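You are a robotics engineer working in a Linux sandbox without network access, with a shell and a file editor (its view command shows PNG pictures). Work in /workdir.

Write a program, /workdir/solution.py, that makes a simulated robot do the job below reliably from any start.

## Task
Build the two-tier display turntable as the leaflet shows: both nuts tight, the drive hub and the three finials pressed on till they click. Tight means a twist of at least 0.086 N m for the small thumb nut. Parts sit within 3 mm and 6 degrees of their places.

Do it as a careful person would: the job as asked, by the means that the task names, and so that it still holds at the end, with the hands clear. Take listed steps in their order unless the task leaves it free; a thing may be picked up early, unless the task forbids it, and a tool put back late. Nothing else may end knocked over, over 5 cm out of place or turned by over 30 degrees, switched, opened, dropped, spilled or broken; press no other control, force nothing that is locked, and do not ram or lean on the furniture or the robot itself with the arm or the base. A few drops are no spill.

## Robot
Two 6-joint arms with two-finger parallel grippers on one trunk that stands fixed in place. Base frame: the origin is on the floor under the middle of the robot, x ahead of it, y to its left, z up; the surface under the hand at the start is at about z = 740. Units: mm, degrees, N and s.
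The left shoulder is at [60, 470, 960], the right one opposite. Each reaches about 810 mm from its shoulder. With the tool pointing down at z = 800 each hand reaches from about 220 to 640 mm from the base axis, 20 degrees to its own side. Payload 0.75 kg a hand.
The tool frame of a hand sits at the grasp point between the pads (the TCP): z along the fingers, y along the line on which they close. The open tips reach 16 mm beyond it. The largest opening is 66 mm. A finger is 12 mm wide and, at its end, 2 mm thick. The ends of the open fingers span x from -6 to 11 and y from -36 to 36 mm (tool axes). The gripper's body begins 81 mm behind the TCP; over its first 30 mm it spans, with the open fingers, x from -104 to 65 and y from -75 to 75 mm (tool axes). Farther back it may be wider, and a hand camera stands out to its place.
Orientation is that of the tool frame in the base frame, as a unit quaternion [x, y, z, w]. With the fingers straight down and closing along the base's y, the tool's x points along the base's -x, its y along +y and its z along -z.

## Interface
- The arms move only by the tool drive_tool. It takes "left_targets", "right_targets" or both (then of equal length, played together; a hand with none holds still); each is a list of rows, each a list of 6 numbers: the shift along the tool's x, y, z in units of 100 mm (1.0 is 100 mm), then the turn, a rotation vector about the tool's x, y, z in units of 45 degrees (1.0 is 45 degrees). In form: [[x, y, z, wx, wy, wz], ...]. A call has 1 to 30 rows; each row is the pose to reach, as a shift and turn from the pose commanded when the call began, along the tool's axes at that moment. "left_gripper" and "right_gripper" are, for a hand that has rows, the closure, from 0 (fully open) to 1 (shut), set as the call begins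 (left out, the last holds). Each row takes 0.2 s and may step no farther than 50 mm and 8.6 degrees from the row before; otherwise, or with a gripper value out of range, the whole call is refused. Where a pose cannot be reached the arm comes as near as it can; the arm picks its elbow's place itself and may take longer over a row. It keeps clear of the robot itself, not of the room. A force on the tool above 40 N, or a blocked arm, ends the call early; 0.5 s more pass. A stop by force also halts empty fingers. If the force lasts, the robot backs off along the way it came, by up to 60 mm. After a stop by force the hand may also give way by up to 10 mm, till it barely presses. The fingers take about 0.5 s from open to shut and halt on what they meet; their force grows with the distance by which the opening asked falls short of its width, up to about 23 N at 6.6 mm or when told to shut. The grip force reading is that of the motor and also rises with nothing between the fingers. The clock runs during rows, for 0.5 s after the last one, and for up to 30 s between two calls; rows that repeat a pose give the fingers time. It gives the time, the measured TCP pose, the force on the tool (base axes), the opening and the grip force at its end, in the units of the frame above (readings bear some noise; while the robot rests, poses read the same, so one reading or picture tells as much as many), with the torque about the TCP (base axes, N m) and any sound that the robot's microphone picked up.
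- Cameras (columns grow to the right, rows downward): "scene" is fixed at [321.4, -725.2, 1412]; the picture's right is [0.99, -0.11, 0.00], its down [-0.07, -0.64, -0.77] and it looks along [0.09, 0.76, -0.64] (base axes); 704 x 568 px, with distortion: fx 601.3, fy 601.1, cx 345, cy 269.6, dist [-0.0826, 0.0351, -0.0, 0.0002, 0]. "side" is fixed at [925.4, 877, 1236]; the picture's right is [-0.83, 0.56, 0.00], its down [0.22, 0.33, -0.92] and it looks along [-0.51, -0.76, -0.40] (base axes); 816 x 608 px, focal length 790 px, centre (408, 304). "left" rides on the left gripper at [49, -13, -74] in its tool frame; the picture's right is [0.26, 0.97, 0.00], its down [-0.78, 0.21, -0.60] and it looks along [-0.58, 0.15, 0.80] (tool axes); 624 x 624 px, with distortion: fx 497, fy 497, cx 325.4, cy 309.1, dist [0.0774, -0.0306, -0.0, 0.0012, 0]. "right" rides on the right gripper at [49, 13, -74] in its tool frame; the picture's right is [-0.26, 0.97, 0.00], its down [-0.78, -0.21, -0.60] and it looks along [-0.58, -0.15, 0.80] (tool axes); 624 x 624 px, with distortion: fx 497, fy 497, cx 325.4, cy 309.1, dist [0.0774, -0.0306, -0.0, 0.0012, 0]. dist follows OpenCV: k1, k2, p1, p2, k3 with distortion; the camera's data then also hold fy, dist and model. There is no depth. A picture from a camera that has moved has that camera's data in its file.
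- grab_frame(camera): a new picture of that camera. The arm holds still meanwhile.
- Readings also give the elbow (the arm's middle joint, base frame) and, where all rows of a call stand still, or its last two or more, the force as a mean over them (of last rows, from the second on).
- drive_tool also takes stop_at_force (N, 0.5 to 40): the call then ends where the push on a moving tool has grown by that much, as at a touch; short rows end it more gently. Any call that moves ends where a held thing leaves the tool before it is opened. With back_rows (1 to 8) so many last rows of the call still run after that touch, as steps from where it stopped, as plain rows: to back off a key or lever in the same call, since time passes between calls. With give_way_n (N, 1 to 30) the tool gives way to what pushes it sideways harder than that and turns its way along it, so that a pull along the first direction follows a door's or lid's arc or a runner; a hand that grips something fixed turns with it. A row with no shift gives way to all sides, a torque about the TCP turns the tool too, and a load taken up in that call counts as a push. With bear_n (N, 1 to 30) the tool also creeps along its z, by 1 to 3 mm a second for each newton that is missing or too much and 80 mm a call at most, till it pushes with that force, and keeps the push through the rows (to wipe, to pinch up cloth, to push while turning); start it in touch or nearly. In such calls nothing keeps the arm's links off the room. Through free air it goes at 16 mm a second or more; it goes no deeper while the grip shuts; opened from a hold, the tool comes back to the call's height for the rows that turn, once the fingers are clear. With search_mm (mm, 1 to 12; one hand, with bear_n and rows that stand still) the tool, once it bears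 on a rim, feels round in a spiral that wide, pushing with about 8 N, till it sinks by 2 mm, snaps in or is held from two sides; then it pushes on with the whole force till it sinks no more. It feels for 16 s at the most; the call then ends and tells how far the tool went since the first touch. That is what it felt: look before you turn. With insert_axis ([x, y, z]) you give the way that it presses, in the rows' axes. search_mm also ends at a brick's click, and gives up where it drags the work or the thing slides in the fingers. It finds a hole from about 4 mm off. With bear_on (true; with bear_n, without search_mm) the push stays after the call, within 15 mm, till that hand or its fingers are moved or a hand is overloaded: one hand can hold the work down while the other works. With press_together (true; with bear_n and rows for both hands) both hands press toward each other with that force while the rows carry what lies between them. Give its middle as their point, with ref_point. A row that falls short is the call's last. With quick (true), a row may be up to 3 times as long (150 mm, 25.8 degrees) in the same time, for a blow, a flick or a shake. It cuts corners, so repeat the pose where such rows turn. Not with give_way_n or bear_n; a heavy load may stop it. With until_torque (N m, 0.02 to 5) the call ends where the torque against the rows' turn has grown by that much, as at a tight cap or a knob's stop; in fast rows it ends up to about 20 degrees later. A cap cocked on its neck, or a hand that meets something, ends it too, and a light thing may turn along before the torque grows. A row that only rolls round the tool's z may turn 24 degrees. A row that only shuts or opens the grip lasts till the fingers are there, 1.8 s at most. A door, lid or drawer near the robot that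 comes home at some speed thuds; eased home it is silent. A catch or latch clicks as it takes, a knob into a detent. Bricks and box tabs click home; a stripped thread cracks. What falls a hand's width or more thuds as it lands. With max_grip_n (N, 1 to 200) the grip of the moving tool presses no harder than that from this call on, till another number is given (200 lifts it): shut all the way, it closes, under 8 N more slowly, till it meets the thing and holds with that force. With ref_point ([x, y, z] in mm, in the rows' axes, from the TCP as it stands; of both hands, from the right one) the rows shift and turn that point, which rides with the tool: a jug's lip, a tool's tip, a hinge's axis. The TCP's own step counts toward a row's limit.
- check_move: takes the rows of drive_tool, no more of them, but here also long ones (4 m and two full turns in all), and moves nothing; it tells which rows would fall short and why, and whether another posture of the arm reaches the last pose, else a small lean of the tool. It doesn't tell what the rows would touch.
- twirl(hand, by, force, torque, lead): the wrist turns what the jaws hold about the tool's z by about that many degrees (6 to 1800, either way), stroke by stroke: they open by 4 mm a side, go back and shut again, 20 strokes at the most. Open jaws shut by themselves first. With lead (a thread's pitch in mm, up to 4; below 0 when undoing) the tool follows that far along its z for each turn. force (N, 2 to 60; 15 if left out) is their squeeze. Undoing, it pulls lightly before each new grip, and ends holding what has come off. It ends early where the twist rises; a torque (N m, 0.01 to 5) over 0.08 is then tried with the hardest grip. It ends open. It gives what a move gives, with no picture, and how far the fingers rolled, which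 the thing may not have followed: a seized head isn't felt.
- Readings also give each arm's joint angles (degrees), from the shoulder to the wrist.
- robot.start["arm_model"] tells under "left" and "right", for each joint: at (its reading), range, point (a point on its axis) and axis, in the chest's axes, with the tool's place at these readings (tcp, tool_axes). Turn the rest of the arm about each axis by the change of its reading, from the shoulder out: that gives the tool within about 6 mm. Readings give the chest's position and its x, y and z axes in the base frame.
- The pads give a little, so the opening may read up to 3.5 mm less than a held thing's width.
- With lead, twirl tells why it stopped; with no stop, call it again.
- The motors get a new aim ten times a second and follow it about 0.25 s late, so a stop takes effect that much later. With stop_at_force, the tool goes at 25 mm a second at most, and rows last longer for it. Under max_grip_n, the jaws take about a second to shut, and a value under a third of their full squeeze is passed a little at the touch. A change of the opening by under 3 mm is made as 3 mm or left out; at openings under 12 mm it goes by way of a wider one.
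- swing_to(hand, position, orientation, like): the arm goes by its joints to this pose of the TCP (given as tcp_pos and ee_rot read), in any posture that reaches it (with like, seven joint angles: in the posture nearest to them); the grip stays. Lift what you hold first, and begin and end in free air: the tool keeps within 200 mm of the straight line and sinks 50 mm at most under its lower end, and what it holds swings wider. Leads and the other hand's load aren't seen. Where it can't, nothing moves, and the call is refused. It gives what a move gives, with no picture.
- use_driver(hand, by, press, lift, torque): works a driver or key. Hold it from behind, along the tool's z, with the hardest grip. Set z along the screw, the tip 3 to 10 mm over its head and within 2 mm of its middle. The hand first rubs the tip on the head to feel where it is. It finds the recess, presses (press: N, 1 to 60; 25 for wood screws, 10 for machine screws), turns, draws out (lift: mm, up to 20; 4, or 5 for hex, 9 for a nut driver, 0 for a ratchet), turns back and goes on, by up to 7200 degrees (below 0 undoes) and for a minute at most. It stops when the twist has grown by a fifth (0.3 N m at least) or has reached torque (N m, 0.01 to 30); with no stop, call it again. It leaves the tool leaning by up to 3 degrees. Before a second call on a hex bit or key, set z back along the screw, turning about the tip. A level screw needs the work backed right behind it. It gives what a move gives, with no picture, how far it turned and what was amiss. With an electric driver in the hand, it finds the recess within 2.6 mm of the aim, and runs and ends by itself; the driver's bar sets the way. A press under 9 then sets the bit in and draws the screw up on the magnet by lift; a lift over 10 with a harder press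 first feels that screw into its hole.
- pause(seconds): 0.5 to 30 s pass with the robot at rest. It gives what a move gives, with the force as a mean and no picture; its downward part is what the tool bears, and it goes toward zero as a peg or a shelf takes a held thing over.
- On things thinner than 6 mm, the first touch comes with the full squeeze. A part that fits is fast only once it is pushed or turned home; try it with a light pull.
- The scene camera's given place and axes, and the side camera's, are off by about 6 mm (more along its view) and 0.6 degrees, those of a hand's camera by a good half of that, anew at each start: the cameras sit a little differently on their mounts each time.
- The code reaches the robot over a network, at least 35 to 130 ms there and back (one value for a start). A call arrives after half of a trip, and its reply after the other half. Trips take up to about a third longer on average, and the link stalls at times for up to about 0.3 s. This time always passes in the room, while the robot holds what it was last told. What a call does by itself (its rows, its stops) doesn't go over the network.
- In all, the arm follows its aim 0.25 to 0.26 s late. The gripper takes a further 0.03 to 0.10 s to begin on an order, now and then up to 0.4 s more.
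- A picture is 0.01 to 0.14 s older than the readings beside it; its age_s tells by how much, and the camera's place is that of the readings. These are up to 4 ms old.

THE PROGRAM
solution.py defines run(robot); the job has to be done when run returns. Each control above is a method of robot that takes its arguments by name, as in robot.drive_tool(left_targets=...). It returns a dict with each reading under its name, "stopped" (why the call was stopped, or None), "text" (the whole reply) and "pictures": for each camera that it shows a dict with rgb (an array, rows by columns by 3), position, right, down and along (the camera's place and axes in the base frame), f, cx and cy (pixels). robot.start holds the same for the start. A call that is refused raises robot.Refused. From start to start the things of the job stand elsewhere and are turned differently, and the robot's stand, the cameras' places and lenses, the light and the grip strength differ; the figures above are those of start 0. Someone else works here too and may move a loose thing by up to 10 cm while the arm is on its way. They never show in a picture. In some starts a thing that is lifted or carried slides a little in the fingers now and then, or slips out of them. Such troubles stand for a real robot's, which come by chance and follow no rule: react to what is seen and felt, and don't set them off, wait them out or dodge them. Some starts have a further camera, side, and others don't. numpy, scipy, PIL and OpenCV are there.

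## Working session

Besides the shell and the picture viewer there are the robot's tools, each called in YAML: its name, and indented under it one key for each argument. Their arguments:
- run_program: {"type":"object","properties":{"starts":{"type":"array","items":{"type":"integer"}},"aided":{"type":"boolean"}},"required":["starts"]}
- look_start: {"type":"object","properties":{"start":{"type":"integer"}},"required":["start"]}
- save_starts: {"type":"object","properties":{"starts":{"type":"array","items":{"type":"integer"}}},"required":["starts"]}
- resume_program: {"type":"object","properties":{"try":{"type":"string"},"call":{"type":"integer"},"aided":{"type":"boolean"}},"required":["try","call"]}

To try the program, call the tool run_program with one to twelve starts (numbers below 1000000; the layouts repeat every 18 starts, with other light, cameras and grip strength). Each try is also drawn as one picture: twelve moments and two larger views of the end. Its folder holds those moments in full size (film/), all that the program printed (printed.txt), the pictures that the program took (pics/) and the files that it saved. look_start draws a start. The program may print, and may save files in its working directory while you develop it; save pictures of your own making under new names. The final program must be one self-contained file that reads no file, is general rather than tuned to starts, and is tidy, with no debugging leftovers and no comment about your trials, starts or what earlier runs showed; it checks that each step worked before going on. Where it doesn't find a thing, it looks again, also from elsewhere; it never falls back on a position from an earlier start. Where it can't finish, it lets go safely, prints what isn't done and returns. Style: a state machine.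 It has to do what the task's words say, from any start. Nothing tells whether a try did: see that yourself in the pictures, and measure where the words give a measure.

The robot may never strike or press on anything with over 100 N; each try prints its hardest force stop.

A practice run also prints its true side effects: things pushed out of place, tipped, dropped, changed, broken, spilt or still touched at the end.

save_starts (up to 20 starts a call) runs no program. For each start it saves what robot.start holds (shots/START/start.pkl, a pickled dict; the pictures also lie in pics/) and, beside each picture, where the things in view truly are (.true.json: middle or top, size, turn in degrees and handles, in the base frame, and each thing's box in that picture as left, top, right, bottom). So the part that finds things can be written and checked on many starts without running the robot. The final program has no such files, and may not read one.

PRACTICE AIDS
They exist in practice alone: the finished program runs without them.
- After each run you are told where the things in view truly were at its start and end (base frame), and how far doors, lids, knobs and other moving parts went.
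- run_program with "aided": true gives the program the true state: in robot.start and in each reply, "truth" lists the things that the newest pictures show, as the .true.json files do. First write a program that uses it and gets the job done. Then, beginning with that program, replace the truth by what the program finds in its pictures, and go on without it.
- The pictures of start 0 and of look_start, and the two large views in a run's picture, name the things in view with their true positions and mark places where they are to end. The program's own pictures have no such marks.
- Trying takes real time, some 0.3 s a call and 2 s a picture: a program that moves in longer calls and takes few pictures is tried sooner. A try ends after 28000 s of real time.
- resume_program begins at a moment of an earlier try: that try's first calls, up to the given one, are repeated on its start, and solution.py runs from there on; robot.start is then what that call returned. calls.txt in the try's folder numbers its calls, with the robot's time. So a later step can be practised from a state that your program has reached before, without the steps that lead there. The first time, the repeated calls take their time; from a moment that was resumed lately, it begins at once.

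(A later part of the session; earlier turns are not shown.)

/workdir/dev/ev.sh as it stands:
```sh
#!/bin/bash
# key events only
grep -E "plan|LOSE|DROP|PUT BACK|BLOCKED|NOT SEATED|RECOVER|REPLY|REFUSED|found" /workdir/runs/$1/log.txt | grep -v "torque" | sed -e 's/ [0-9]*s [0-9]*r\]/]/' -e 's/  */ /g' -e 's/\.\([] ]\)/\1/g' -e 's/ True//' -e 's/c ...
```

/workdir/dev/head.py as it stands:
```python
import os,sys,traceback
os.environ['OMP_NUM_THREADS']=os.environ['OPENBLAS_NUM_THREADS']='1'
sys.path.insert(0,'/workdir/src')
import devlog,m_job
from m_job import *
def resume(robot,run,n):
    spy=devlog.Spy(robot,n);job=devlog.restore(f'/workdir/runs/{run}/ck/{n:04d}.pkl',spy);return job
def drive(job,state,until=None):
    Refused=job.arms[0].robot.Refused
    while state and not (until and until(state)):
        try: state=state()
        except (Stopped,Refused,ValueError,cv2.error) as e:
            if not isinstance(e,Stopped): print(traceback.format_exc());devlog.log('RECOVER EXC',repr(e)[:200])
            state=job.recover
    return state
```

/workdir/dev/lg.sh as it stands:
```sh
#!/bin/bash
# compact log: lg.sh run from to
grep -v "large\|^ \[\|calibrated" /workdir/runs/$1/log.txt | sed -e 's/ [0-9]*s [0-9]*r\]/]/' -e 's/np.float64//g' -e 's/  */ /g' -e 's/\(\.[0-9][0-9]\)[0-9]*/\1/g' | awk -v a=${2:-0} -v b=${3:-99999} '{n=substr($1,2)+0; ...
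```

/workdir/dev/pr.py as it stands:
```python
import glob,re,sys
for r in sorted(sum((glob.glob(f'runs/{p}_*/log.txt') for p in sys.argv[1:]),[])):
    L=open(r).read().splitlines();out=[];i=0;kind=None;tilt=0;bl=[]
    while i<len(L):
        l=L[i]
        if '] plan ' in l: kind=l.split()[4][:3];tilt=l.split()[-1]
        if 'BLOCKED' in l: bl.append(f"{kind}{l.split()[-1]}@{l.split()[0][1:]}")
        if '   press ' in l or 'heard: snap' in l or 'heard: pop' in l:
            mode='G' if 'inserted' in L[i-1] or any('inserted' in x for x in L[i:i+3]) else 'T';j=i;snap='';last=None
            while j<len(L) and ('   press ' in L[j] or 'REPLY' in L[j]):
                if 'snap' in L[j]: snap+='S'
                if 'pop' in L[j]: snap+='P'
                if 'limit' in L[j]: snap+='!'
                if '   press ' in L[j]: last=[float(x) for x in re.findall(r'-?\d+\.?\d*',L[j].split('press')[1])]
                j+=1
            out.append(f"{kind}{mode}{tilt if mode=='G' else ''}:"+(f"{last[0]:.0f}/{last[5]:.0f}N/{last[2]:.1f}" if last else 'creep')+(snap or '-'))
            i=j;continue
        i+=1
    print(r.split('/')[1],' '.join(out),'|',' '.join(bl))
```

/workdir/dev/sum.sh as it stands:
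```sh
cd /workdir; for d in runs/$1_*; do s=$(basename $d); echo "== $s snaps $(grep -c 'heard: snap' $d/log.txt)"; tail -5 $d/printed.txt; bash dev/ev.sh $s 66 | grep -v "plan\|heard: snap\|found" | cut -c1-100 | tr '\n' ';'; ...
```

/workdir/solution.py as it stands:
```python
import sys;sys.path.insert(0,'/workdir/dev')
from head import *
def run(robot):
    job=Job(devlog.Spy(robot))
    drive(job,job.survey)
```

run_program:
  starts: [20,21,22,24,46,53]

```text
start 20: the program ran to its end; ended at 1569 s after 1131 calls; force stops 0; side effects: none; picture: runs/037_start20/film.png
truly, at the start (base frame, mm): green gear motor middle [540.0, -36.0, 767.0], turned -90.0 degrees; roller bracket middle [242.0, 32.0, 766.0], turned 30.0 degrees; orange roller middle [315.0, -15.0, 762.0], turned 174.0 degrees; roller bracket middle [340.0, 509.0, 766.0], turned -2.0 degrees; orange roller middle [315.0, -73.0, 762.0], turned 174.0 degrees; roller bracket middle [271.0, 388.0, 766.0], turned -174.0 degrees; orange roller middle [315.0, -131.0, 762.0], turned 174.0 degrees; roller bracket middle [307.0, 288.0, 766.0], turned 88.0 degrees; orange roller middle [315.0, -189.0, 762.0], turned 174.0 degrees; black platter middle [534.0, 397.0, 771.0], turned 158.0 degrees; pillar middle [455.0, -10.0, 788.0], turned -90.0 degrees; pillar middle [455.0, -60.0, 788.0], turned -90.0 degrees; pillar middle [455.0, -110.0, 788.0], turned -90.0 degrees; white upper tier middle [545.0, -170.0, 771.0], turned -90.0 degrees; small thumb nut middle [376.0, 11.0, 755.0], turned 146.0 degrees; small thumb nut middle [391.0, -22.0, 755.0], turned 8.0 degrees
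truly, at the end (base frame, mm): green gear motor middle [439.0, 115.0, 779.0], turned -90.0 degrees; roller bracket middle [392.0, 189.0, 778.0], turned -45.0 degrees; orange roller middle [488.0, 188.0, 791.0], turned -45.0 degrees; roller bracket middle [488.0, 188.0, 778.0], turned -135.0 degrees; orange roller middle [488.0, 92.0, 791.0], turned 46.0 degrees; roller bracket middle [488.0, 92.0, 778.0], turned 134.0 degrees; orange roller middle [392.0, 188.0, 791.0], turned 45.0 degrees; roller bracket middle [391.0, 92.0, 778.0], turned 45.0 degrees; orange roller middle [392.0, 93.0, 791.0], turned -46.0 degrees; black platter middle [441.0, 141.0, 813.0], turned 120.0 degrees; pillar middle [440.0, 193.0, 848.0], turned -73.0 degrees; pillar middle [486.0, 115.0, 848.0], turned -76.0 degrees; pillar middle [396.0, 114.0, 848.0], turned -60.0 degrees; white upper tier middle [440.0, 141.0, 883.0], turned 1.0 degrees; small thumb nut middle [469.0, 126.0, 787.0], turned 138.0 degrees; small thumb nut middle [411.0, 126.0, 787.0], turned 21.0 degrees

start 21: the program ran to its end; ended at 1746 s after 1230 calls; force stops 0; side effects: none; picture: runs/037_start21/film.png
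truly, at the start (base frame, mm): green gear motor middle [644.0, 144.0, 767.0], turned 69.0 degrees; roller bracket middle [316.0, 148.0, 766.0], turned -68.0 degrees; orange roller middle [365.0, -15.0, 762.0], turned -178.0 degrees; roller bracket middle [297.0, 478.0, 766.0], turned 58.0 degrees; orange roller middle [365.0, -73.0, 762.0], turned -178.0 degrees; roller bracket middle [410.0, 597.0, 749.0], turned 5.0 degrees; orange roller middle [365.0, -131.0, 762.0], turned -178.0 degrees; roller bracket middle [395.0, 306.0, 766.0], turned 173.0 degrees; orange roller middle [365.0, -189.0, 762.0], turned -178.0 degrees; black platter middle [564.0, 464.0, 768.0], turned 142.0 degrees; pillar middle [505.0, -10.0, 788.0], turned -90.0 degrees; pillar middle [505.0, -60.0, 788.0], turned -90.0 degrees; pillar middle [505.0, -110.0, 788.0], turned -90.0 degrees; white upper tier middle [595.0, -170.0, 771.0], turned -90.0 degrees; small thumb nut middle [463.0, -31.0, 755.0], turned -156.0 degrees; small thumb nut middle [360.0, 151.0, 755.0], turned 19.0 degrees
truly, at the end (base frame, mm): green gear motor middle [490.0, 114.0, 779.0], turned -90.0 degrees; roller bracket middle [538.0, 92.0, 778.0], turned -45.0 degrees; orange roller middle [442.0, 188.0, 791.0], turned -135.0 degrees; roller bracket middle [441.0, 92.0, 778.0], turned 45.0 degrees; orange roller middle [539.0, 91.0, 791.0], turned -137.0 degrees; roller bracket middle [442.0, 188.0, 778.0], turned -45.0 degrees; orange roller middle [538.0, 188.0, 791.0], turned 134.0 degrees; roller bracket middle [538.0, 188.0, 778.0], turned -135.0 degrees; orange roller middle [441.0, 92.0, 791.0], turned 129.0 degrees; black platter middle [491.0, 139.0, 813.0], turned 120.0 degrees; pillar middle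 [490.0, 190.0, 848.0], turned -75.0 degrees; pillar middle [536.0, 113.0, 848.0], turned -87.0 degrees; pillar middle [446.0, 112.0, 848.0], turned -98.0 degrees; white upper tier middle [491.0, 138.0, 883.0], turned 0.0 degrees; small thumb nut middle [519.0, 126.0, 787.0], turned -131.0 degrees; small thumb nut middle [461.0, 126.0, 787.0], turned 69.0 degrees

start 22: the program ran to its end; ended at 1376 s after 1039 calls; force stops 0; side effects: none; picture: runs/037_start22/film.png
truly, at the start (base frame, mm): green gear motor middle [540.0, 64.0, 767.0], turned -90.0 degrees; roller bracket middle [584.0, 257.0, 766.0], turned -67.0 degrees; orange roller middle [315.0, 85.0, 762.0], turned 177.0 degrees; roller bracket middle [410.0, 432.0, 766.0], turned -56.0 degrees; orange roller middle [315.0, 27.0, 762.0], turned 177.0 degrees; roller bracket middle [277.0, 342.0, 766.0], turned 90.0 degrees; orange roller middle [315.0, -31.0, 762.0], turned 177.0 degrees; roller bracket middle [327.0, 648.0, 766.0], turned -173.0 degrees; orange roller middle [315.0, -89.0, 762.0], turned 177.0 degrees; black platter middle [471.0, 609.0, 766.0], turned 10.0 degrees; pillar middle [455.0, 90.0, 788.0], turned -90.0 degrees; pillar middle [455.0, 40.0, 788.0], turned -90.0 degrees; pillar middle [455.0, -10.0, 788.0], turned -90.0 degrees; white upper tier middle [545.0, -70.0, 771.0], turned -90.0 degrees; small thumb nut middle [408.0, 88.0, 755.0], turned -23.0 degrees; small thumb nut middle [356.0, -70.0, 755.0], turned 6.0 degrees
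truly, at the end (base frame, mm): green gear motor middle [439.0, 215.0, 779.0], turned -90.0 degrees; roller bracket middle [487.0, 289.0, 778.0], turned -135.0 degrees; orange roller middle [392.0, 192.0, 791.0], turned 134.0 degrees; roller bracket middle [391.0, 192.0, 778.0], turned -135.0 degrees; orange roller middle [488.0, 289.0, 791.0], turned 135.0 degrees; roller bracket middle [392.0, 289.0, 778.0], turned 135.0 degrees; orange roller middle [392.0, 289.0, 791.0], turned -140.0 degrees; roller bracket middle [488.0, 193.0, 778.0], turned 135.0 degrees; orange roller middle [488.0, 192.0, 791.0], turned -136.0 degrees; black platter middle [439.0, 241.0, 813.0], turned 0.0 degrees; pillar middle [394.0, 216.0, 848.0], turned -89.0 degrees; pillar middle [439.0, 293.0, 848.0], turned -76.0 degrees; pillar middle [484.0, 215.0, 848.0], turned -74.0 degrees; white upper tier middle [439.0, 241.0, 883.0], turned 0.0 degrees; small thumb nut middle [468.0, 226.0, 787.0], turned -26.0 degrees; small thumb nut middle [410.0, 227.0, 787.0], turned 113.0 degrees

start 24: the program ran to its end; ended at 1587 s after 1125 calls; force stops 0; side effects: none; picture: runs/037_start24/film.png
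truly, at the start (base frame, mm): green gear motor middle [590.0, -36.0, 767.0], turned -90.0 degrees; roller bracket middle [420.0, 281.0, 766.0], turned 178.0 degrees; orange roller middle [365.0, -15.0, 762.0], turned 133.0 degrees; roller bracket middle [321.0, 337.0, 766.0], turned 74.0 degrees; orange roller middle [365.0, -73.0, 762.0], turned 133.0 degrees; roller bracket middle [336.0, 260.0, 766.0], turned -61.0 degrees; orange roller middle [365.0, -131.0, 762.0], turned 133.0 degrees; roller bracket middle [308.0, 476.0, 766.0], turned 116.0 degrees; orange roller middle [365.0, -189.0, 762.0], turned 133.0 degrees; black platter middle [503.0, 403.0, 771.0], turned 95.0 degrees; pillar middle [505.0, -10.0, 788.0], turned -90.0 degrees; pillar middle [505.0, -60.0, 788.0], turned -90.0 degrees; pillar middle [505.0, -110.0, 788.0], turned -90.0 degrees; white upper tier middle [595.0, -170.0, 771.0], turned -90.0 degrees; small thumb nut middle [466.0, -117.0, 755.0], turned -65.0 degrees; small thumb nut middle [285.0, -49.0, 755.0], turned 65.0 degrees
truly, at the end (base frame, mm): green gear motor middle [490.0, 116.0, 779.0], turned -90.0 degrees; roller bracket middle [539.0, 92.0, 778.0], turned 135.0 degrees; orange roller middle [443.0, 189.0, 791.0], turned -135.0 degrees; roller bracket middle [539.0, 188.0, 778.0], turned 45.0 degrees; orange roller middle [539.0, 189.0, 791.0], turned -45.0 degrees; roller bracket middle [443.0, 189.0, 778.0], turned -45.0 degrees; orange roller middle [539.0, 92.0, 791.0], turned -135.0 degrees; roller bracket middle [442.0, 93.0, 778.0], turned 44.0 degrees; orange roller middle [443.0, 93.0, 791.0], turned 134.0 degrees; black platter middle [492.0, 141.0, 813.0], turned 120.0 degrees; pillar middle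 [537.0, 114.0, 848.0], turned -91.0 degrees; pillar middle [492.0, 193.0, 848.0], turned -89.0 degrees; pillar middle [446.0, 115.0, 848.0], turned -137.0 degrees; white upper tier middle [492.0, 140.0, 883.0], turned 0.0 degrees; small thumb nut middle [462.0, 126.0, 787.0], turned -10.0 degrees; small thumb nut middle [519.0, 126.0, 787.0], turned 101.0 degrees

start 46: the program ran to its end; ended at 1526 s after 1133 calls; force stops 0; side effects: none; picture: runs/037_start46/film.png
truly, at the start (base frame, mm): green gear motor middle [618.0, -157.0, 767.0], turned -173.0 degrees; roller bracket middle [367.0, 336.0, 766.0], turned 125.0 degrees; orange roller middle [365.0, -165.0, 762.0], turned 173.0 degrees; roller bracket middle [479.0, 364.0, 766.0], turned 119.0 degrees; orange roller middle [365.0, -223.0, 762.0], turned 173.0 degrees; roller bracket middle [551.0, 118.0, 766.0], turned 107.0 degrees; orange roller middle [365.0, -281.0, 762.0], turned 173.0 degrees; roller bracket middle [410.0, 390.0, 766.0], turned -123.0 degrees; orange roller middle [365.0, -339.0, 762.0], turned 173.0 degrees; black platter middle [530.0, 235.0, 771.0], turned -90.0 degrees; pillar middle [505.0, -160.0, 788.0], turned -90.0 degrees; pillar middle [505.0, -210.0, 788.0], turned -90.0 degrees; pillar middle [505.0, -260.0, 788.0], turned -90.0 degrees; white upper tier middle [595.0, -320.0, 771.0], turned -90.0 degrees; small thumb nut middle [367.0, -12.0, 755.0], turned -119.0 degrees; small thumb nut middle [611.0, -59.0, 755.0], turned 69.0 degrees
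truly, at the end (base frame, mm): green gear motor middle [490.0, -35.0, 779.0], turned -90.0 degrees; roller bracket middle [537.0, -58.0, 778.0], turned -45.0 degrees; orange roller middle [537.0, 38.0, 791.0], turned 132.0 degrees; roller bracket middle [538.0, 39.0, 778.0], turned 45.0 degrees; orange roller middle [537.0, -58.0, 791.0], turned 45.0 degrees; roller bracket middle [442.0, -58.0, 778.0], turned 45.0 degrees; orange roller middle [442.0, -58.0, 791.0], turned 135.0 degrees; roller bracket middle [442.0, 39.0, 778.0], turned 135.0 degrees; orange roller middle [442.0, 38.0, 791.0], turned 45.0 degrees; black platter middle [491.0, -9.0, 813.0], turned -121.0 degrees; pillar middle [491.0, 43.0, 848.0], turned -91.0 degrees; pillar middle [535.0, -35.0, 848.0], turned -75.0 degrees; pillar middle [445.0, -34.0, 848.0], turned -76.0 degrees; white upper tier middle [491.0, -8.0, 883.0], turned -1.0 degrees; small thumb nut middle [461.0, -24.0, 787.0], turned -164.0 degrees; small thumb nut middle [519.0, -24.0, 787.0], turned 42.0 degrees

start 53: the program ran to its end; ended at 1549 s after 1125 calls; force stops 0; side effects: none; picture: runs/037_start53/film.png
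truly, at the start (base frame, mm): green gear motor middle [435.0, -130.0, 767.0], turned 15.0 degrees; roller bracket middle [336.0, 449.0, 766.0], turned -171.0 degrees; orange roller middle [365.0, 135.0, 762.0], turned -155.0 degrees; roller bracket middle [299.0, 232.0, 766.0], turned -119.0 degrees; orange roller middle [365.0, 77.0, 762.0], turned -154.0 degrees; roller bracket middle [492.0, 413.0, 766.0], turned -73.0 degrees; orange roller middle [365.0, 19.0, 762.0], turned -154.0 degrees; roller bracket middle [331.0, 660.0, 766.0], turned -72.0 degrees; orange roller middle [365.0, -39.0, 762.0], turned -154.0 degrees; black platter middle [530.0, 606.0, 769.0], turned 109.0 degrees; pillar middle [505.0, 140.0, 788.0], turned -90.0 degrees; pillar middle [505.0, 90.0, 788.0], turned -90.0 degrees; pillar middle [505.0, 40.0, 788.0], turned -90.0 degrees; white upper tier middle [595.0, -20.0, 771.0], turned -90.0 degrees; small thumb nut middle [314.0, -35.0, 755.0], turned -122.0 degrees; small thumb nut middle [617.0, -112.0, 755.0], turned -66.0 degrees
truly, at the end (base frame, mm): green gear motor middle [491.0, 265.0, 779.0], turned -90.0 degrees; roller bracket middle [443.0, 338.0, 778.0], turned 135.0 degrees; orange roller middle [540.0, 242.0, 791.0], turned -134.0 degrees; roller bracket middle [539.0, 338.0, 778.0], turned -135.0 degrees; orange roller middle [443.0, 241.0, 791.0], turned 134.0 degrees; roller bracket middle [539.0, 242.0, 778.0], turned -45.0 degrees; orange roller middle [444.0, 337.0, 791.0], turned 43.0 degrees; roller bracket middle [443.0, 242.0, 778.0], turned -135.0 degrees; orange roller middle [540.0, 338.0, 791.0], turned -45.0 degrees; black platter middle [493.0, 290.0, 813.0], turned 121.0 degrees; pillar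 middle [448.0, 263.0, 848.0], turned -87.0 degrees; pillar middle [538.0, 264.0, 848.0], turned -73.0 degrees; pillar middle [492.0, 342.0, 848.0], turned -62.0 degrees; white upper tier middle [493.0, 290.0, 883.0], turned 1.0 degrees; small thumb nut middle [462.0, 276.0, 787.0], turned -85.0 degrees; small thumb nut middle [519.0, 276.0, 787.0], turned 55.0 degrees
```

```bash
cd /workdir && bash dev/sum.sh 037; grep -h "   press" runs/037_start53/log.txt runs/037_start24/log.txt | sed 's/ [0-9]*s [0-9]*r\]//; s/  */ /g' | cut -c1-90
```

```text
== 037_start20 snaps 4
[140] PUT BACK 0;[191] LOSE nut [379 18 759];
== 037_start21 snaps 4

== 037_start22 snaps 4

== 037_start24 snaps 4

== 037_start46 snaps 4
[143] LOSE nut [370 -13 762];[180] BLOCKED 10.0;
== 037_start53 snaps 4
[116] DROP GRASP;[140] REPLY swing_to stopped (left hand): the held thing left the tool; the commanded pose is now th;[140] RECOVER;[142] LOSE motor [425 44 783];[369] BLOCKED 12.1;[651] BLOCKED 7.5;
037_start20 hubG15:20/22N/0.4S finG5:16/22N/0.5S finG5:20/20N/1.0- finT:13/18N/0.2S finG40:20/20N/1.0S | 
037_start21 hubG5:16/20N/0.7- hubT:20/22N/0.4S finG40:20/20N/0.4S finG5:20/20N/1.1- finT:16/18N/0.6S finG10:13/20N/0.3- finT:13/21N/0.2S | 
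037_start22 hubT:creepS finG5:16/18N/0.9S finG35:13/16N/0.1S finG25:20/22N/1.0- finT:16/24N/0.5S | 
037_start24 hubG0:16/22N/0.2- hubT:16/20N/0.1S finG30:16/21N/0.7- finT:20/27N/0.1S finG40:16/20N/0.3S finT:creepS | 
037_start46 hubG15:16/21N/1.2S finG25:16/21N/0.4S finG30:creepS finG10:20/28N/0.8S | nut10.0@180
037_start53 hubG20:20/20N/0.9S finG30:6/7N/0.2S finT:creepS finG45:16/23N/0.7S | nut12.1@369 bra7.5@651
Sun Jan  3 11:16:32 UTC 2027
[507 press 6.0 [1.3 1. ] [-5. 3. 8.] [ 1. -0.1] [-0. -0.]
[508 press 9.5 [1.4 0.9] [ 5. -3. 14.] [0.9 0.1] [-0. -0.]
[509 press 13.0 [1.2 0.9] [ 6. -2. 18.] [0.9 0.1] [-0. -0.]
[510 press 16.5 [1.3 0.9] [-1. 0. 20.] [0.9 0.1] [-0. -0.]
[511 press 20.0 [0.4 0.9] [ 4. -2. 20.] [0.9 0. ] [-0. -0.]
[1046 press 6.0 [0.7 0.2] [-4. 3. 7.] [0. 0.2] [ 0. -0.1]
[1113 press 6.0 [1.7 0.4] [-3. 3. 10.] [0.2 0.4] [-0.09 0.05]
[1114 press 9.5 [1.6 0.3] [-3. 3. 13.] [-0.1 0.3] [-0.09 0.05]
[1115 press 13.0 [1.3 0.9] [-5. 6. 16.] [-0.8 0.4] [-0.09 0.05]
[1116 press 16.5 [-0.4 0.7] [11. -6. 23.] [-0.7 0.1] [-0.09 0.05]
[449 press 6.0 [1.7 0.5] [-7. 5. 12.] [ 0.4 -0.3] [-0. -0.]
[450 press 9.5 [1.6 0.5] [ 0. -1. 15.] [ 0.4 -0.3] [-0. -0.]
[451 press 13.0 [1.5 0.5] [-2. 1. 14.] [ 0.3 -0.4] [-0. -0.]
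[452 press 16.5 [0.2 0.2] [ 8. -7. 22.] [-0.2 -0.2] [-0. -0.]
[467 press 6.0 [0.8 0.3] [-10. 7. 10.] [ 0.1 -0.3] [-0. -0.]
[468 press 9.5 [0.8 0.2] [-8. 6. 12.] [-0.1 -0.1] [-0. -0.]
[469 press 13.0 [0.7 0.2] [-9. 7. 16.] [-0. -0.2] [-0. -0.]
[470 press 16.5 [-0.5 0.1] [ 1. -0. 20.] [0.1 0.1] [-0. -0.]
[1016 press 6.0 [1.7 0.8] [-2. 2. 11.] [ 0.7 -0.4] [-0.09 0.05]
[1017 press 9.5 [1.5 0.6] [ 6. -5. 16.] [ 0.5 -0.4] [-0.09 0.05]
[1018 press 13.0 [1.3 0.3] [-4. 4. 15.] [-0.3 -0.2] [-0.09 0.05]
[1019 press 16.5 [1. 0.7] [ 2. -1. 21.] [-0.7 -0.2] [-0.09 0.05]
[1038 press 6.0 [0.2 0.2] [-10. 8. 6.] [0. 0.2] [-0.09 0.05]
[1039 press 9.5 [0.1 0.5] [ 6. -5. 16.] [ 0.5 -0.1] [-0.09 0.05]
[1040 press 13.0 [-0.1 0.3] [-4. 3. 16.] [-0. 0.3] [-0.09 0.05]
[1041 press 16.5 [-0.2 0.5] [-10. 8. 16.] [-0.4 0.3] [-0.09 0.05]
[1042 press 20.0 [-1.1 0.1] [ 9. -5. 27.] [-0. -0.1] [-0.09 0.05]
[1077 press 6.0 [1.6 0.5] [ -8. -13. 8.] [0.3 0.5] [0.09 0.05]
[1078 press 9.5 [1.2 1.2] [ 7. 13. 16.] [0.7 1. ] [0.09 0.05]
[1079 press 13.0 [1.3 0.7] [ 5. 11. 19.] [0.4 0.6] [0.09 0.05]
[1080 press 16.5 [-1.3 0.3] [ 4. 7. 20.] [-0.2 -0.3] [0.09 0.05]
```

```bash
cd /workdir && bash dev/lg.sh 037_start20 120 200 | grep -v "^ step\|patch" | cut -c1-170; echo; bash dev/lg.sh 037_start46 140 182 | grep -v "patch" | cut -c1-250;echo;  bash dev/lg.sh 037_start53 104 160 | grep -v "^ step\|patch" | cut -c1-200
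```

```text
[123] plan motor [381. -69. 771.] left to [443. 133. 765.] True costs 0.9 2.4 tilt 15
[126] relocate motor 0.55 325 [ 0.01 0.77 -1.01 -0.27 0.15 0.3 ]
[132] relocate motor 0.52 319 [0.04 0.1 0.15 0.07 0.01 0. ]
 creep 0.0 [16.01 0.67]; creep 0 [7.98 1. ]; creep 0 [-0.42 1.37];
[136] grip at [-0.42 1.37]
[137] gripped 47.9 49.3
[140] PUT BACK 0
[142] held 0.63 [-0.36 -0.05 -0.06 -0.11 0.01 0.03]
[145] held 0.65 [ 0.03 -0.01 -0.03 0.05 -0. 0.05]
[149] inserted [0.3 1.47]
[154] plan motor [381. -70. 771.] left to [443. 133. 765.] True costs 6.9 2.4 tilt 15
[156] relocate motor 0.57 323 [ 0.45 0.49 -0.53 0.3 -0.18 0.09]
[159] relocate motor 0.52 318 [-0.4 -0.32 0.37 -0.02 0.05 -0.04]
 creep 0.0 [15.14 0.89]; creep 0 [7.7 0.52]; creep 0 [0.06 0.22];
[162] grip at [0.06 0.22]
[163] gripped 47.9 49.3
[168] held 0.69 [ 0.24 -0.04 -0.11 -0.01 0.13 0. ]
[168] anchor base 0.82 290 [-0.11 0.12 0.33 0.06 -0.1 0.01]
[171] held 0.68 [-0.01 -0.01 0.01 -0.01 0.05 0.02]
[171] anchor base 0.84 295 [ 0.35 -0.09 0.19 0.03 -0.08 -0.01]
[183] inserted [0.08 0.41]
[189] anchor base 0.84 477 [ 0.28 -0.09 0.26 0.08 -0.06 -0.05]
[189] gauge motor 0.67 261 [-0.08 -0.2 0.19] [0.16 0.04 0.09]
[189] plan nut [379. 18. 759.] left to [472. 133. 784.] True costs 0.0 0.0 tilt 0
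[191] relocate nut 0.0 107 [-0.54 0.37 -0.22 -0.03 0.01 -0. ]
[191] LOSE nut [379. 18. 759.]
[195] found nut [356. -15. 760.] [0. 0. 6.]
[195] plan nut [356. -15. 760.] left to [472. 133. 784.] True costs 0.1 0.3 tilt 5
[197] relocate nut 0.67 108 [-0.01 -0.48 -0.29 0.11 0.65 -0. ]
[200] relocate nut 0.65 111 [-0.03 0.06 -0.45 -0.28 0.44 -0. ]

[141] anchor base 0.85 505 [ 0.2 0.04 0.26 -0.03 0.01 0.02]
[141] gauge motor 0.61 336 [0.1 0.61 0.32] [ 0. -0. 0.27]
[141] plan nut [370. -13. 762.] right to [464. -25. 786.] True costs 0.4 0.3 tilt 10
[143] relocate nut 0.04 114 [ 8.6 -6.46 0.78 -0.07 -0.21 0. ]
[143] LOSE nut [370. -13. 762.]
[147] found nut [333. 30. 763.] [0. 1. 2.]
[147] plan nut [333. 30. 763.] right to [464. -25. 786.] True costs 0.2 0.3 tilt 10
[149] relocate nut 0.64 111 [ 0.21 -0.01 -0.02 -0.43 0.75 0. ]
 step 32.0 [31.61 0.82]; step 14.6 [15.44 1.25]; again [15.04 0.36];
[154] relocate nut 0.62 114 [ 0.04 0.19 -0.61 -0.43 0.01 -0. ]
 creep 0.0 [7.35 0.51]; creep 0 [-0.71 0.44];
[157] grip at [-0.71 0.44]
[158] gripped 13.8 15.1
[163] held 0.94 [-0.72 0.12 0.26 0.71 -0.28 -0.13]
[163] anchor base 0.77 577 [-0.32 0.09 0.22 0.03 0.07 0.09]
 step 21.7 [22.23 0.69]; step 15.7 [15.72 0.61];
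[168] held 0.94 [-0.05 -0.01 0.11 -0.04 -0.04 0.01]
[168] anchor base 0.77 486 [ 0.32 -0.12 0.19 0.03 0.05 -0.01]
 step 12.7 [11.76 0.76]; again [11.46 1.14]; again [11.42 1.45]; again [13.88 0.81]; again [15.26 0.62]; creep 0.0 [7.75 0.42]; creep 0 [7.24 0.45]; creep 2.5 [6.77 0.9 ]; creep 5.0 [6.55 0.91]; creep 7.5 [6.28 0.86];
[180] inserted [9.98 0.86]
[180] BLOCKED 10.0

[105] plan motor [425. 46. 771.] left to [492. 279. 764.] True costs 0.4 0.2 tilt 5
[108] relocate motor 0.66 318 [-1.3 0.59 -0.21 0.15 0.21 -0.05]
[111] relocate motor 0.62 327 [ 0.03 0.09 -0.03 0.01 0.06 0. ]
 creep 0.0 [16.36 0.5 ]; creep 0 [8.95 0.92]; creep 0 [1.1 0.5]; creep 0 [3.11 2.06];
[116] DROP GRASP
[126] study motor [425. 45. 770.] [413. 43. 764.] [('motor', 0.48, 0), ('motor', 0.48, 0), ('motor', 0.48, 0), ('motor', 0.48, 0), ('motor', 0.41, 0),
[126] found motor [425. 45. 770.] [ 0. -0. 100.]
[126] plan motor [425. 45. 770.] left to [492. 279. 764.] True costs 2.1 0.8 tilt 10
[128] relocate motor 0.6 295 [ 0.12 -0.03 0.08 -0.28 0.23 0.02]
[133] relocate motor 0.63 268 [ 0.12 -0.21 0.11 0.08 -0.08 -0.02]
 creep 0.0 [14.94 0.58]; creep 0 [6.15 1.4 ]; creep 0 [-0.22 0.31];
[136] grip at [-0.22 0.31]
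[137] gripped 48.1 49.3
[140] REPLY swing_to stopped (left hand): the held thing left the tool; the commanded pose is now the measured one ['stopped (left hand): the held thi
[140] RECOVER
[142] LOSE motor [425. 44. 783.]
[148] anchor base 0.81 992 [-0.13 0.14 -0.14 -0.06 -0.03 0.03]
[154] found motor VAGUE [423. 47. 770.] [ -1. -0. 105.]
[160] study motor [423. 47. 770.] [412. 44. 764.] [('motor', 0.49, 0), ('motor', 0.41, 0), ('motor', 0.28, 0), ('motor', 0.28, 0), ('motor', 0.28, 0),
[160] found motor [423. 46. 770.] [-0. -0. 98.]
[160] plan motor [423. 46. 770.] left to [492. 279. 764.] True costs 2.1 0.8 tilt 10
```

```bash
cd /workdir && export OMP_NUM_THREADS=1 && python dev/build.py /workdir/solution.py && wc -l solution.py && head -60 solution.py
```

```text
unused: []
undefined: []
2721 lines
2721 solution.py
"""Builds the two-tier display turntable in the order of its leaflet.

The hand cameras find each part by fitting a model of its shape to the picture, and the same fits calibrate the arms.
A planner picks the arm and the grasp for each part, and a state machine (Job, at the end of this file) picks, places,
screws and presses, checks every step by sight, touch or sound, and makes good what went wrong.
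"""

from copy import copy
from functools import lru_cache
from itertools import combinations, product

import cv2
import numpy as np
from scipy.optimize import least_squares, linear_sum_assignment
from scipy.spatial import ConvexHull, KDTree
from scipy.spatial.transform import Rotation

# ---------------------------------------------------------------------------
# Poses are 4 x 4 matrices. Lengths are in mm, angles in degrees.
# ---------------------------------------------------------------------------

UP = np.array([0.0, 0.0, 1.0])


def unit(v):
    v = np.asarray(v, float)
    return v / np.maximum(np.linalg.norm(v, axis=-1, keepdims=True), 1e-12)


def norm(v):
    return float(np.linalg.norm(v))


def wrap(angle, period=360.0):
    return (angle + period / 2) % period - period / 2


def heading(v):
    return float(np.degrees(np.arctan2(v[1], v[0])))


def angle_between(a, b):
    return float(np.degrees(np.arccos(np.clip(unit(a) @ unit(b), -1, 1))))


def shift(x=0.0, y=0.0, z=0.0):
    pose = np.eye(4)
    pose[:3, 3] = x, y, z
    return pose


def turn(vector):
    """The pose that turns by a rotation vector."""
    pose = np.eye(4)
    pose[:3, :3] = cv2.Rodrigues(np.radians(np.array(vector, float)))[0]
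    return pose


def axis_turn(i, angle):
    c, s = np.cos(np.radians(angle)), np.sin(np.radians(angle))
```

run_program:
  starts: [18,25,26,27,29,30]

```text
start 18: the program ran to its end; ended at 1590 s after 1146 calls; force stops 0; side effects: none; picture: runs/038_start18/film.png
truly, at the start (base frame, mm): green gear motor middle [626.0, -85.0, 767.0], turned -101.0 degrees; roller bracket middle [300.0, 208.0, 766.0], turned 138.0 degrees; orange roller middle [365.0, -65.0, 762.0], turned -179.0 degrees; roller bracket middle [361.0, 23.0, 766.0], turned 29.0 degrees; orange roller middle [365.0, -123.0, 762.0], turned -179.0 degrees; roller bracket middle [311.0, 502.0, 766.0], turned 119.0 degrees; orange roller middle [365.0, -181.0, 762.0], turned -179.0 degrees; roller bracket middle [342.0, 236.0, 766.0], turned 29.0 degrees; orange roller middle [365.0, -239.0, 762.0], turned -179.0 degrees; black platter middle [523.0, 445.0, 766.0], turned -32.0 degrees; pillar middle [505.0, -60.0, 788.0], turned -90.0 degrees; pillar middle [505.0, -110.0, 788.0], turned -90.0 degrees; pillar middle [505.0, -160.0, 788.0], turned -90.0 degrees; white upper tier middle [595.0, -220.0, 771.0], turned -90.0 degrees; small thumb nut middle [287.0, 130.0, 755.0], turned 142.0 degrees; small thumb nut middle [587.0, -357.0, 747.0], turned 173.0 degrees
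truly, at the end (base frame, mm): green gear motor middle [490.0, 65.0, 779.0], turned -90.0 degrees; roller bracket middle [442.0, 139.0, 778.0], turned 135.0 degrees; orange roller middle [443.0, 138.0, 791.0], turned -136.0 degrees; roller bracket middle [538.0, 43.0, 778.0], turned -45.0 degrees; orange roller middle [539.0, 42.0, 791.0], turned -138.0 degrees; roller bracket middle [442.0, 43.0, 778.0], turned 45.0 degrees; orange roller middle [539.0, 139.0, 791.0], turned -45.0 degrees; roller bracket middle [539.0, 139.0, 778.0], turned 45.0 degrees; orange roller middle [443.0, 44.0, 791.0], turned 135.0 degrees; black platter middle [492.0, 91.0, 813.0], turned -121.0 degrees; pillar middle [492.0, 143.0, 848.0], turned -88.0 degrees; pillar middle [447.0, 65.0, 848.0], turned -64.0 degrees; pillar middle [536.0, 64.0, 848.0], turned -163.0 degrees; white upper tier middle [492.0, 91.0, 883.0], turned -1.0 degrees; small thumb nut middle [519.0, 77.0, 787.0], turned -56.0 degrees; small thumb nut middle [461.0, 77.0, 787.0], turned 165.0 degrees

start 25: the program ran to its end; ended at 1537 s after 1120 calls; force stops 0; side effects: none; picture: runs/038_start25/film.png
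truly, at the start (base frame, mm): green gear motor middle [639.0, 219.0, 767.0], turned -77.0 degrees; roller bracket middle [313.0, 508.0, 766.0], turned -49.0 degrees; orange roller middle [365.0, 35.0, 762.0], turned -173.0 degrees; roller bracket middle [455.0, 351.0, 766.0], turned 131.0 degrees; orange roller middle [365.0, -23.0, 762.0], turned -173.0 degrees; roller bracket middle [296.0, 290.0, 766.0], turned 72.0 degrees; orange roller middle [365.0, -81.0, 762.0], turned -173.0 degrees; roller bracket middle [578.0, 333.0, 766.0], turned -92.0 degrees; orange roller middle [365.0, -139.0, 762.0], turned -173.0 degrees; black platter middle [551.0, 515.0, 768.0], turned -157.0 degrees; pillar middle [505.0, 40.0, 788.0], turned -90.0 degrees; pillar middle [505.0, -10.0, 788.0], turned -90.0 degrees; pillar middle [505.0, -60.0, 788.0], turned -90.0 degrees; white upper tier middle [595.0, -120.0, 771.0], turned -90.0 degrees; small thumb nut middle [310.0, 15.0, 755.0], turned -73.0 degrees; small thumb nut middle [434.0, 39.0, 755.0], turned 31.0 degrees
truly, at the end (base frame, mm): green gear motor middle [490.0, 165.0, 779.0], turned -90.0 degrees; roller bracket middle [441.0, 238.0, 778.0], turned -45.0 degrees; orange roller middle [538.0, 239.0, 791.0], turned -45.0 degrees; roller bracket middle [537.0, 143.0, 778.0], turned 135.0 degrees; orange roller middle [441.0, 142.0, 791.0], turned 135.0 degrees; roller bracket middle [538.0, 239.0, 778.0], turned 45.0 degrees; orange roller middle [441.0, 238.0, 791.0], turned -135.0 degrees; roller bracket middle [441.0, 142.0, 778.0], turned -135.0 degrees; orange roller middle [538.0, 143.0, 791.0], turned -135.0 degrees; black platter middle [490.0, 189.0, 813.0], turned 120.0 degrees; pillar middle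 [445.0, 163.0, 848.0], turned -84.0 degrees; pillar middle [489.0, 241.0, 848.0], turned -75.0 degrees; pillar middle [535.0, 164.0, 848.0], turned -87.0 degrees; white upper tier middle [490.0, 190.0, 883.0], turned 0.0 degrees; small thumb nut middle [518.0, 176.0, 787.0], turned -39.0 degrees; small thumb nut middle [460.0, 176.0, 787.0], turned 63.0 degrees

start 26: the program ran to its end; ended at 1236 s after 968 calls; force stops 0; side effects: none; picture: runs/038_start26/film.png
truly, at the start (base frame, mm): green gear motor middle [590.0, 114.0, 767.0], turned -90.0 degrees; roller bracket middle [619.0, 384.0, 766.0], turned 107.0 degrees; orange roller middle [365.0, 135.0, 762.0], turned -170.0 degrees; roller bracket middle [364.0, 335.0, 766.0], turned 81.0 degrees; orange roller middle [365.0, 77.0, 762.0], turned -170.0 degrees; roller bracket middle [372.0, 516.0, 766.0], turned -170.0 degrees; orange roller middle [365.0, 19.0, 762.0], turned -170.0 degrees; roller bracket middle [352.0, 573.0, 766.0], turned -54.0 degrees; orange roller middle [365.0, -39.0, 762.0], turned -170.0 degrees; black platter middle [499.0, 676.0, 765.0], turned 98.0 degrees; pillar middle [505.0, 140.0, 788.0], turned -90.0 degrees; pillar middle [505.0, 90.0, 788.0], turned -90.0 degrees; pillar middle [505.0, 40.0, 788.0], turned -90.0 degrees; white upper tier middle [595.0, -20.0, 771.0], turned -90.0 degrees; small thumb nut middle [297.0, 305.0, 755.0], turned -16.0 degrees; small thumb nut middle [366.0, 178.0, 755.0], turned -127.0 degrees
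truly, at the end (base frame, mm): green gear motor middle [490.0, 265.0, 779.0], turned -90.0 degrees; roller bracket middle [539.0, 338.0, 778.0], turned 45.0 degrees; orange roller middle [539.0, 242.0, 791.0], turned 47.0 degrees; roller bracket middle [442.0, 338.0, 778.0], turned 135.0 degrees; orange roller middle [442.0, 339.0, 791.0], turned 45.0 degrees; roller bracket middle [539.0, 243.0, 778.0], turned 135.0 degrees; orange roller middle [443.0, 242.0, 791.0], turned 130.0 degrees; roller bracket middle [443.0, 242.0, 778.0], turned -135.0 degrees; orange roller middle [539.0, 339.0, 791.0], turned -45.0 degrees; black platter middle [491.0, 290.0, 813.0], turned 0.0 degrees; pillar middle [491.0, 343.0, 848.0], turned -59.0 degrees; pillar middle [537.0, 265.0, 848.0], turned -80.0 degrees; pillar middle [447.0, 264.0, 848.0], turned -76.0 degrees; white upper tier middle [492.0, 290.0, 883.0], turned 0.0 degrees; small thumb nut middle [519.0, 277.0, 787.0], turned -1.0 degrees; small thumb nut middle [461.0, 277.0, 787.0], turned -99.0 degrees

start 27: the program ran to its end; ended at 1752 s after 1312 calls; force stops 0; side effects: none; picture: runs/038_start27/film.png
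truly, at the start (base frame, mm): green gear motor middle [571.0, -35.0, 767.0], turned -166.0 degrees; roller bracket middle [339.0, 443.0, 766.0], turned -4.0 degrees; orange roller middle [365.0, -15.0, 762.0], turned 166.0 degrees; roller bracket middle [627.0, 282.0, 766.0], turned 150.0 degrees; orange roller middle [365.0, -73.0, 762.0], turned 166.0 degrees; roller bracket middle [324.0, 488.0, 766.0], turned 87.0 degrees; orange roller middle [365.0, -131.0, 762.0], turned 166.0 degrees; roller bracket middle [306.0, 384.0, 766.0], turned -95.0 degrees; orange roller middle [365.0, -189.0, 762.0], turned 166.0 degrees; black platter middle [519.0, 467.0, 768.0], turned -92.0 degrees; pillar middle [505.0, -10.0, 788.0], turned -90.0 degrees; pillar middle [505.0, -60.0, 788.0], turned -90.0 degrees; pillar middle [505.0, -110.0, 788.0], turned -90.0 degrees; white upper tier middle [595.0, -170.0, 771.0], turned -90.0 degrees; small thumb nut middle [320.0, -224.0, 755.0], turned -101.0 degrees; small thumb nut middle [481.0, -221.0, 755.0], turned 21.0 degrees
truly, at the end (base frame, mm): green gear motor middle [490.0, 115.0, 779.0], turned -90.0 degrees; roller bracket middle [442.0, 188.0, 778.0], turned -45.0 degrees; orange roller middle [539.0, 189.0, 791.0], turned 135.0 degrees; roller bracket middle [538.0, 92.0, 778.0], turned 135.0 degrees; orange roller middle [442.0, 188.0, 791.0], turned -135.0 degrees; roller bracket middle [442.0, 93.0, 778.0], turned 45.0 degrees; orange roller middle [539.0, 92.0, 791.0], turned -135.0 degrees; roller bracket middle [538.0, 189.0, 778.0], turned -135.0 degrees; orange roller middle [442.0, 93.0, 791.0], turned 134.0 degrees; black platter middle [491.0, 141.0, 813.0], turned -120.0 degrees; pillar middle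 [491.0, 193.0, 848.0], turned -75.0 degrees; pillar middle [536.0, 115.0, 848.0], turned -91.0 degrees; pillar middle [447.0, 115.0, 848.0], turned -89.0 degrees; white upper tier middle [492.0, 141.0, 883.0], turned 0.0 degrees; small thumb nut middle [461.0, 127.0, 787.0], turned 68.0 degrees; small thumb nut middle [519.0, 127.0, 787.0], turned 36.0 degrees

start 29: the program ran to its end; ended at 1573 s after 1150 calls; force stops 0; side effects: none; picture: runs/038_start29/film.png
truly, at the start (base frame, mm): green gear motor middle [443.0, -176.0, 767.0], turned 128.0 degrees; roller bracket middle [495.0, 315.0, 766.0], turned -16.0 degrees; orange roller middle [365.0, 35.0, 762.0], turned 92.0 degrees; roller bracket middle [298.0, 567.0, 766.0], turned -35.0 degrees; orange roller middle [365.0, -23.0, 762.0], turned 92.0 degrees; roller bracket middle [368.0, 293.0, 766.0], turned -16.0 degrees; orange roller middle [365.0, -81.0, 762.0], turned 92.0 degrees; roller bracket middle [421.0, 345.0, 766.0], turned -161.0 degrees; orange roller middle [365.0, -139.0, 762.0], turned 92.0 degrees; black platter middle [519.0, 541.0, 767.0], turned 151.0 degrees; pillar middle [505.0, 40.0, 788.0], turned -90.0 degrees; pillar middle [505.0, -10.0, 788.0], turned -90.0 degrees; pillar middle [505.0, -60.0, 788.0], turned -90.0 degrees; white upper tier middle [595.0, -120.0, 771.0], turned -90.0 degrees; small thumb nut middle [289.0, -130.0, 755.0], turned -171.0 degrees; small thumb nut middle [447.0, 14.0, 755.0], turned -96.0 degrees
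truly, at the end (base frame, mm): green gear motor middle [490.0, 165.0, 779.0], turned -90.0 degrees; roller bracket middle [538.0, 237.0, 778.0], turned 45.0 degrees; orange roller middle [538.0, 237.0, 791.0], turned -44.0 degrees; roller bracket middle [442.0, 141.0, 778.0], turned -135.0 degrees; orange roller middle [442.0, 141.0, 791.0], turned -45.0 degrees; roller bracket middle [539.0, 142.0, 778.0], turned -45.0 degrees; orange roller middle [539.0, 141.0, 791.0], turned -135.0 degrees; roller bracket middle [442.0, 238.0, 778.0], turned 135.0 degrees; orange roller middle [443.0, 237.0, 791.0], turned 45.0 degrees; black platter middle [490.0, 189.0, 813.0], turned 121.0 degrees; pillar middle [445.0, 162.0, 848.0], turned -92.0 degrees; pillar middle [490.0, 241.0, 848.0], turned -71.0 degrees; pillar middle [535.0, 163.0, 848.0], turned -90.0 degrees; white upper tier middle [490.0, 188.0, 883.0], turned 1.0 degrees; small thumb nut middle [461.0, 176.0, 787.0], turned -133.0 degrees; small thumb nut middle [519.0, 176.0, 787.0], turned -142.0 degrees

start 30: the program ran to its end; ended at 1567 s after 1223 calls; force stops 0; side effects: none; picture: runs/038_start30/film.png
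truly, at the start (base frame, mm): green gear motor middle [530.0, -254.0, 764.0], turned 9.0 degrees; roller bracket middle [361.0, 131.0, 766.0], turned -31.0 degrees; orange roller middle [365.0, 35.0, 762.0], turned 170.0 degrees; roller bracket middle [385.0, 360.0, 766.0], turned 101.0 degrees; orange roller middle [365.0, -23.0, 762.0], turned 170.0 degrees; roller bracket middle [324.0, 421.0, 766.0], turned 123.0 degrees; orange roller middle [365.0, -81.0, 762.0], turned 170.0 degrees; roller bracket middle [516.0, 329.0, 766.0], turned -91.0 degrees; orange roller middle [365.0, -139.0, 762.0], turned 170.0 degrees; black platter middle [527.0, 544.0, 766.0], turned -19.0 degrees; pillar middle [505.0, 40.0, 788.0], turned -90.0 degrees; pillar middle [505.0, -10.0, 788.0], turned -90.0 degrees; pillar middle [505.0, -60.0, 788.0], turned -90.0 degrees; white upper tier middle [595.0, -120.0, 771.0], turned -90.0 degrees; small thumb nut middle [579.0, 41.0, 755.0], turned -40.0 degrees; small thumb nut middle [659.0, 168.0, 755.0], turned -170.0 degrees
truly, at the end (base frame, mm): green gear motor middle [490.0, 165.0, 779.0], turned -90.0 degrees; roller bracket middle [538.0, 142.0, 778.0], turned -45.0 degrees; orange roller middle [442.0, 142.0, 791.0], turned 135.0 degrees; roller bracket middle [539.0, 238.0, 778.0], turned 45.0 degrees; orange roller middle [539.0, 238.0, 791.0], turned -45.0 degrees; roller bracket middle [442.0, 238.0, 778.0], turned 135.0 degrees; orange roller middle [539.0, 141.0, 791.0], turned 46.0 degrees; roller bracket middle [442.0, 142.0, 778.0], turned -135.0 degrees; orange roller middle [443.0, 238.0, 791.0], turned 45.0 degrees; black platter middle [491.0, 189.0, 813.0], turned -119.0 degrees; pillar middle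 [446.0, 162.0, 848.0], turned -87.0 degrees; pillar middle [490.0, 240.0, 848.0], turned -74.0 degrees; pillar middle [536.0, 163.0, 848.0], turned -89.0 degrees; white upper tier middle [491.0, 188.0, 883.0], turned 1.0 degrees; small thumb nut middle [461.0, 176.0, 787.0], turned -138.0 degrees; small thumb nut middle [519.0, 176.0, 787.0], turned 83.0 degrees
```

```bash
cd /workdir && for s in 18 25 26 27 29 30; do echo "== $s"; cat runs/038_start$s/printed.txt | tail -8; echo "snaps $(grep -c 'heard: snap' runs/038_start$s/calls.txt) pops $(grep -c 'pop' runs/038_start$s/calls.txt) thuds $(grep -c 'thud' runs/038_start$s/calls.txt) crack $(grep -c 'crack' runs/038_start$s/calls.txt)"; done; cp solution.py bak/solution_038.py
```

```text
== 18
snaps 0 pops 0 thuds 0 crack 0
== 25
snaps 0 pops 0 thuds 0 crack 0
== 26
snaps 0 pops 0 thuds 0 crack 0
== 27
snaps 0 pops 0 thuds 0 crack 0
== 29
snaps 0 pops 0 thuds 0 crack 0
== 30
snaps 0 pops 0 thuds 0 crack 0
```

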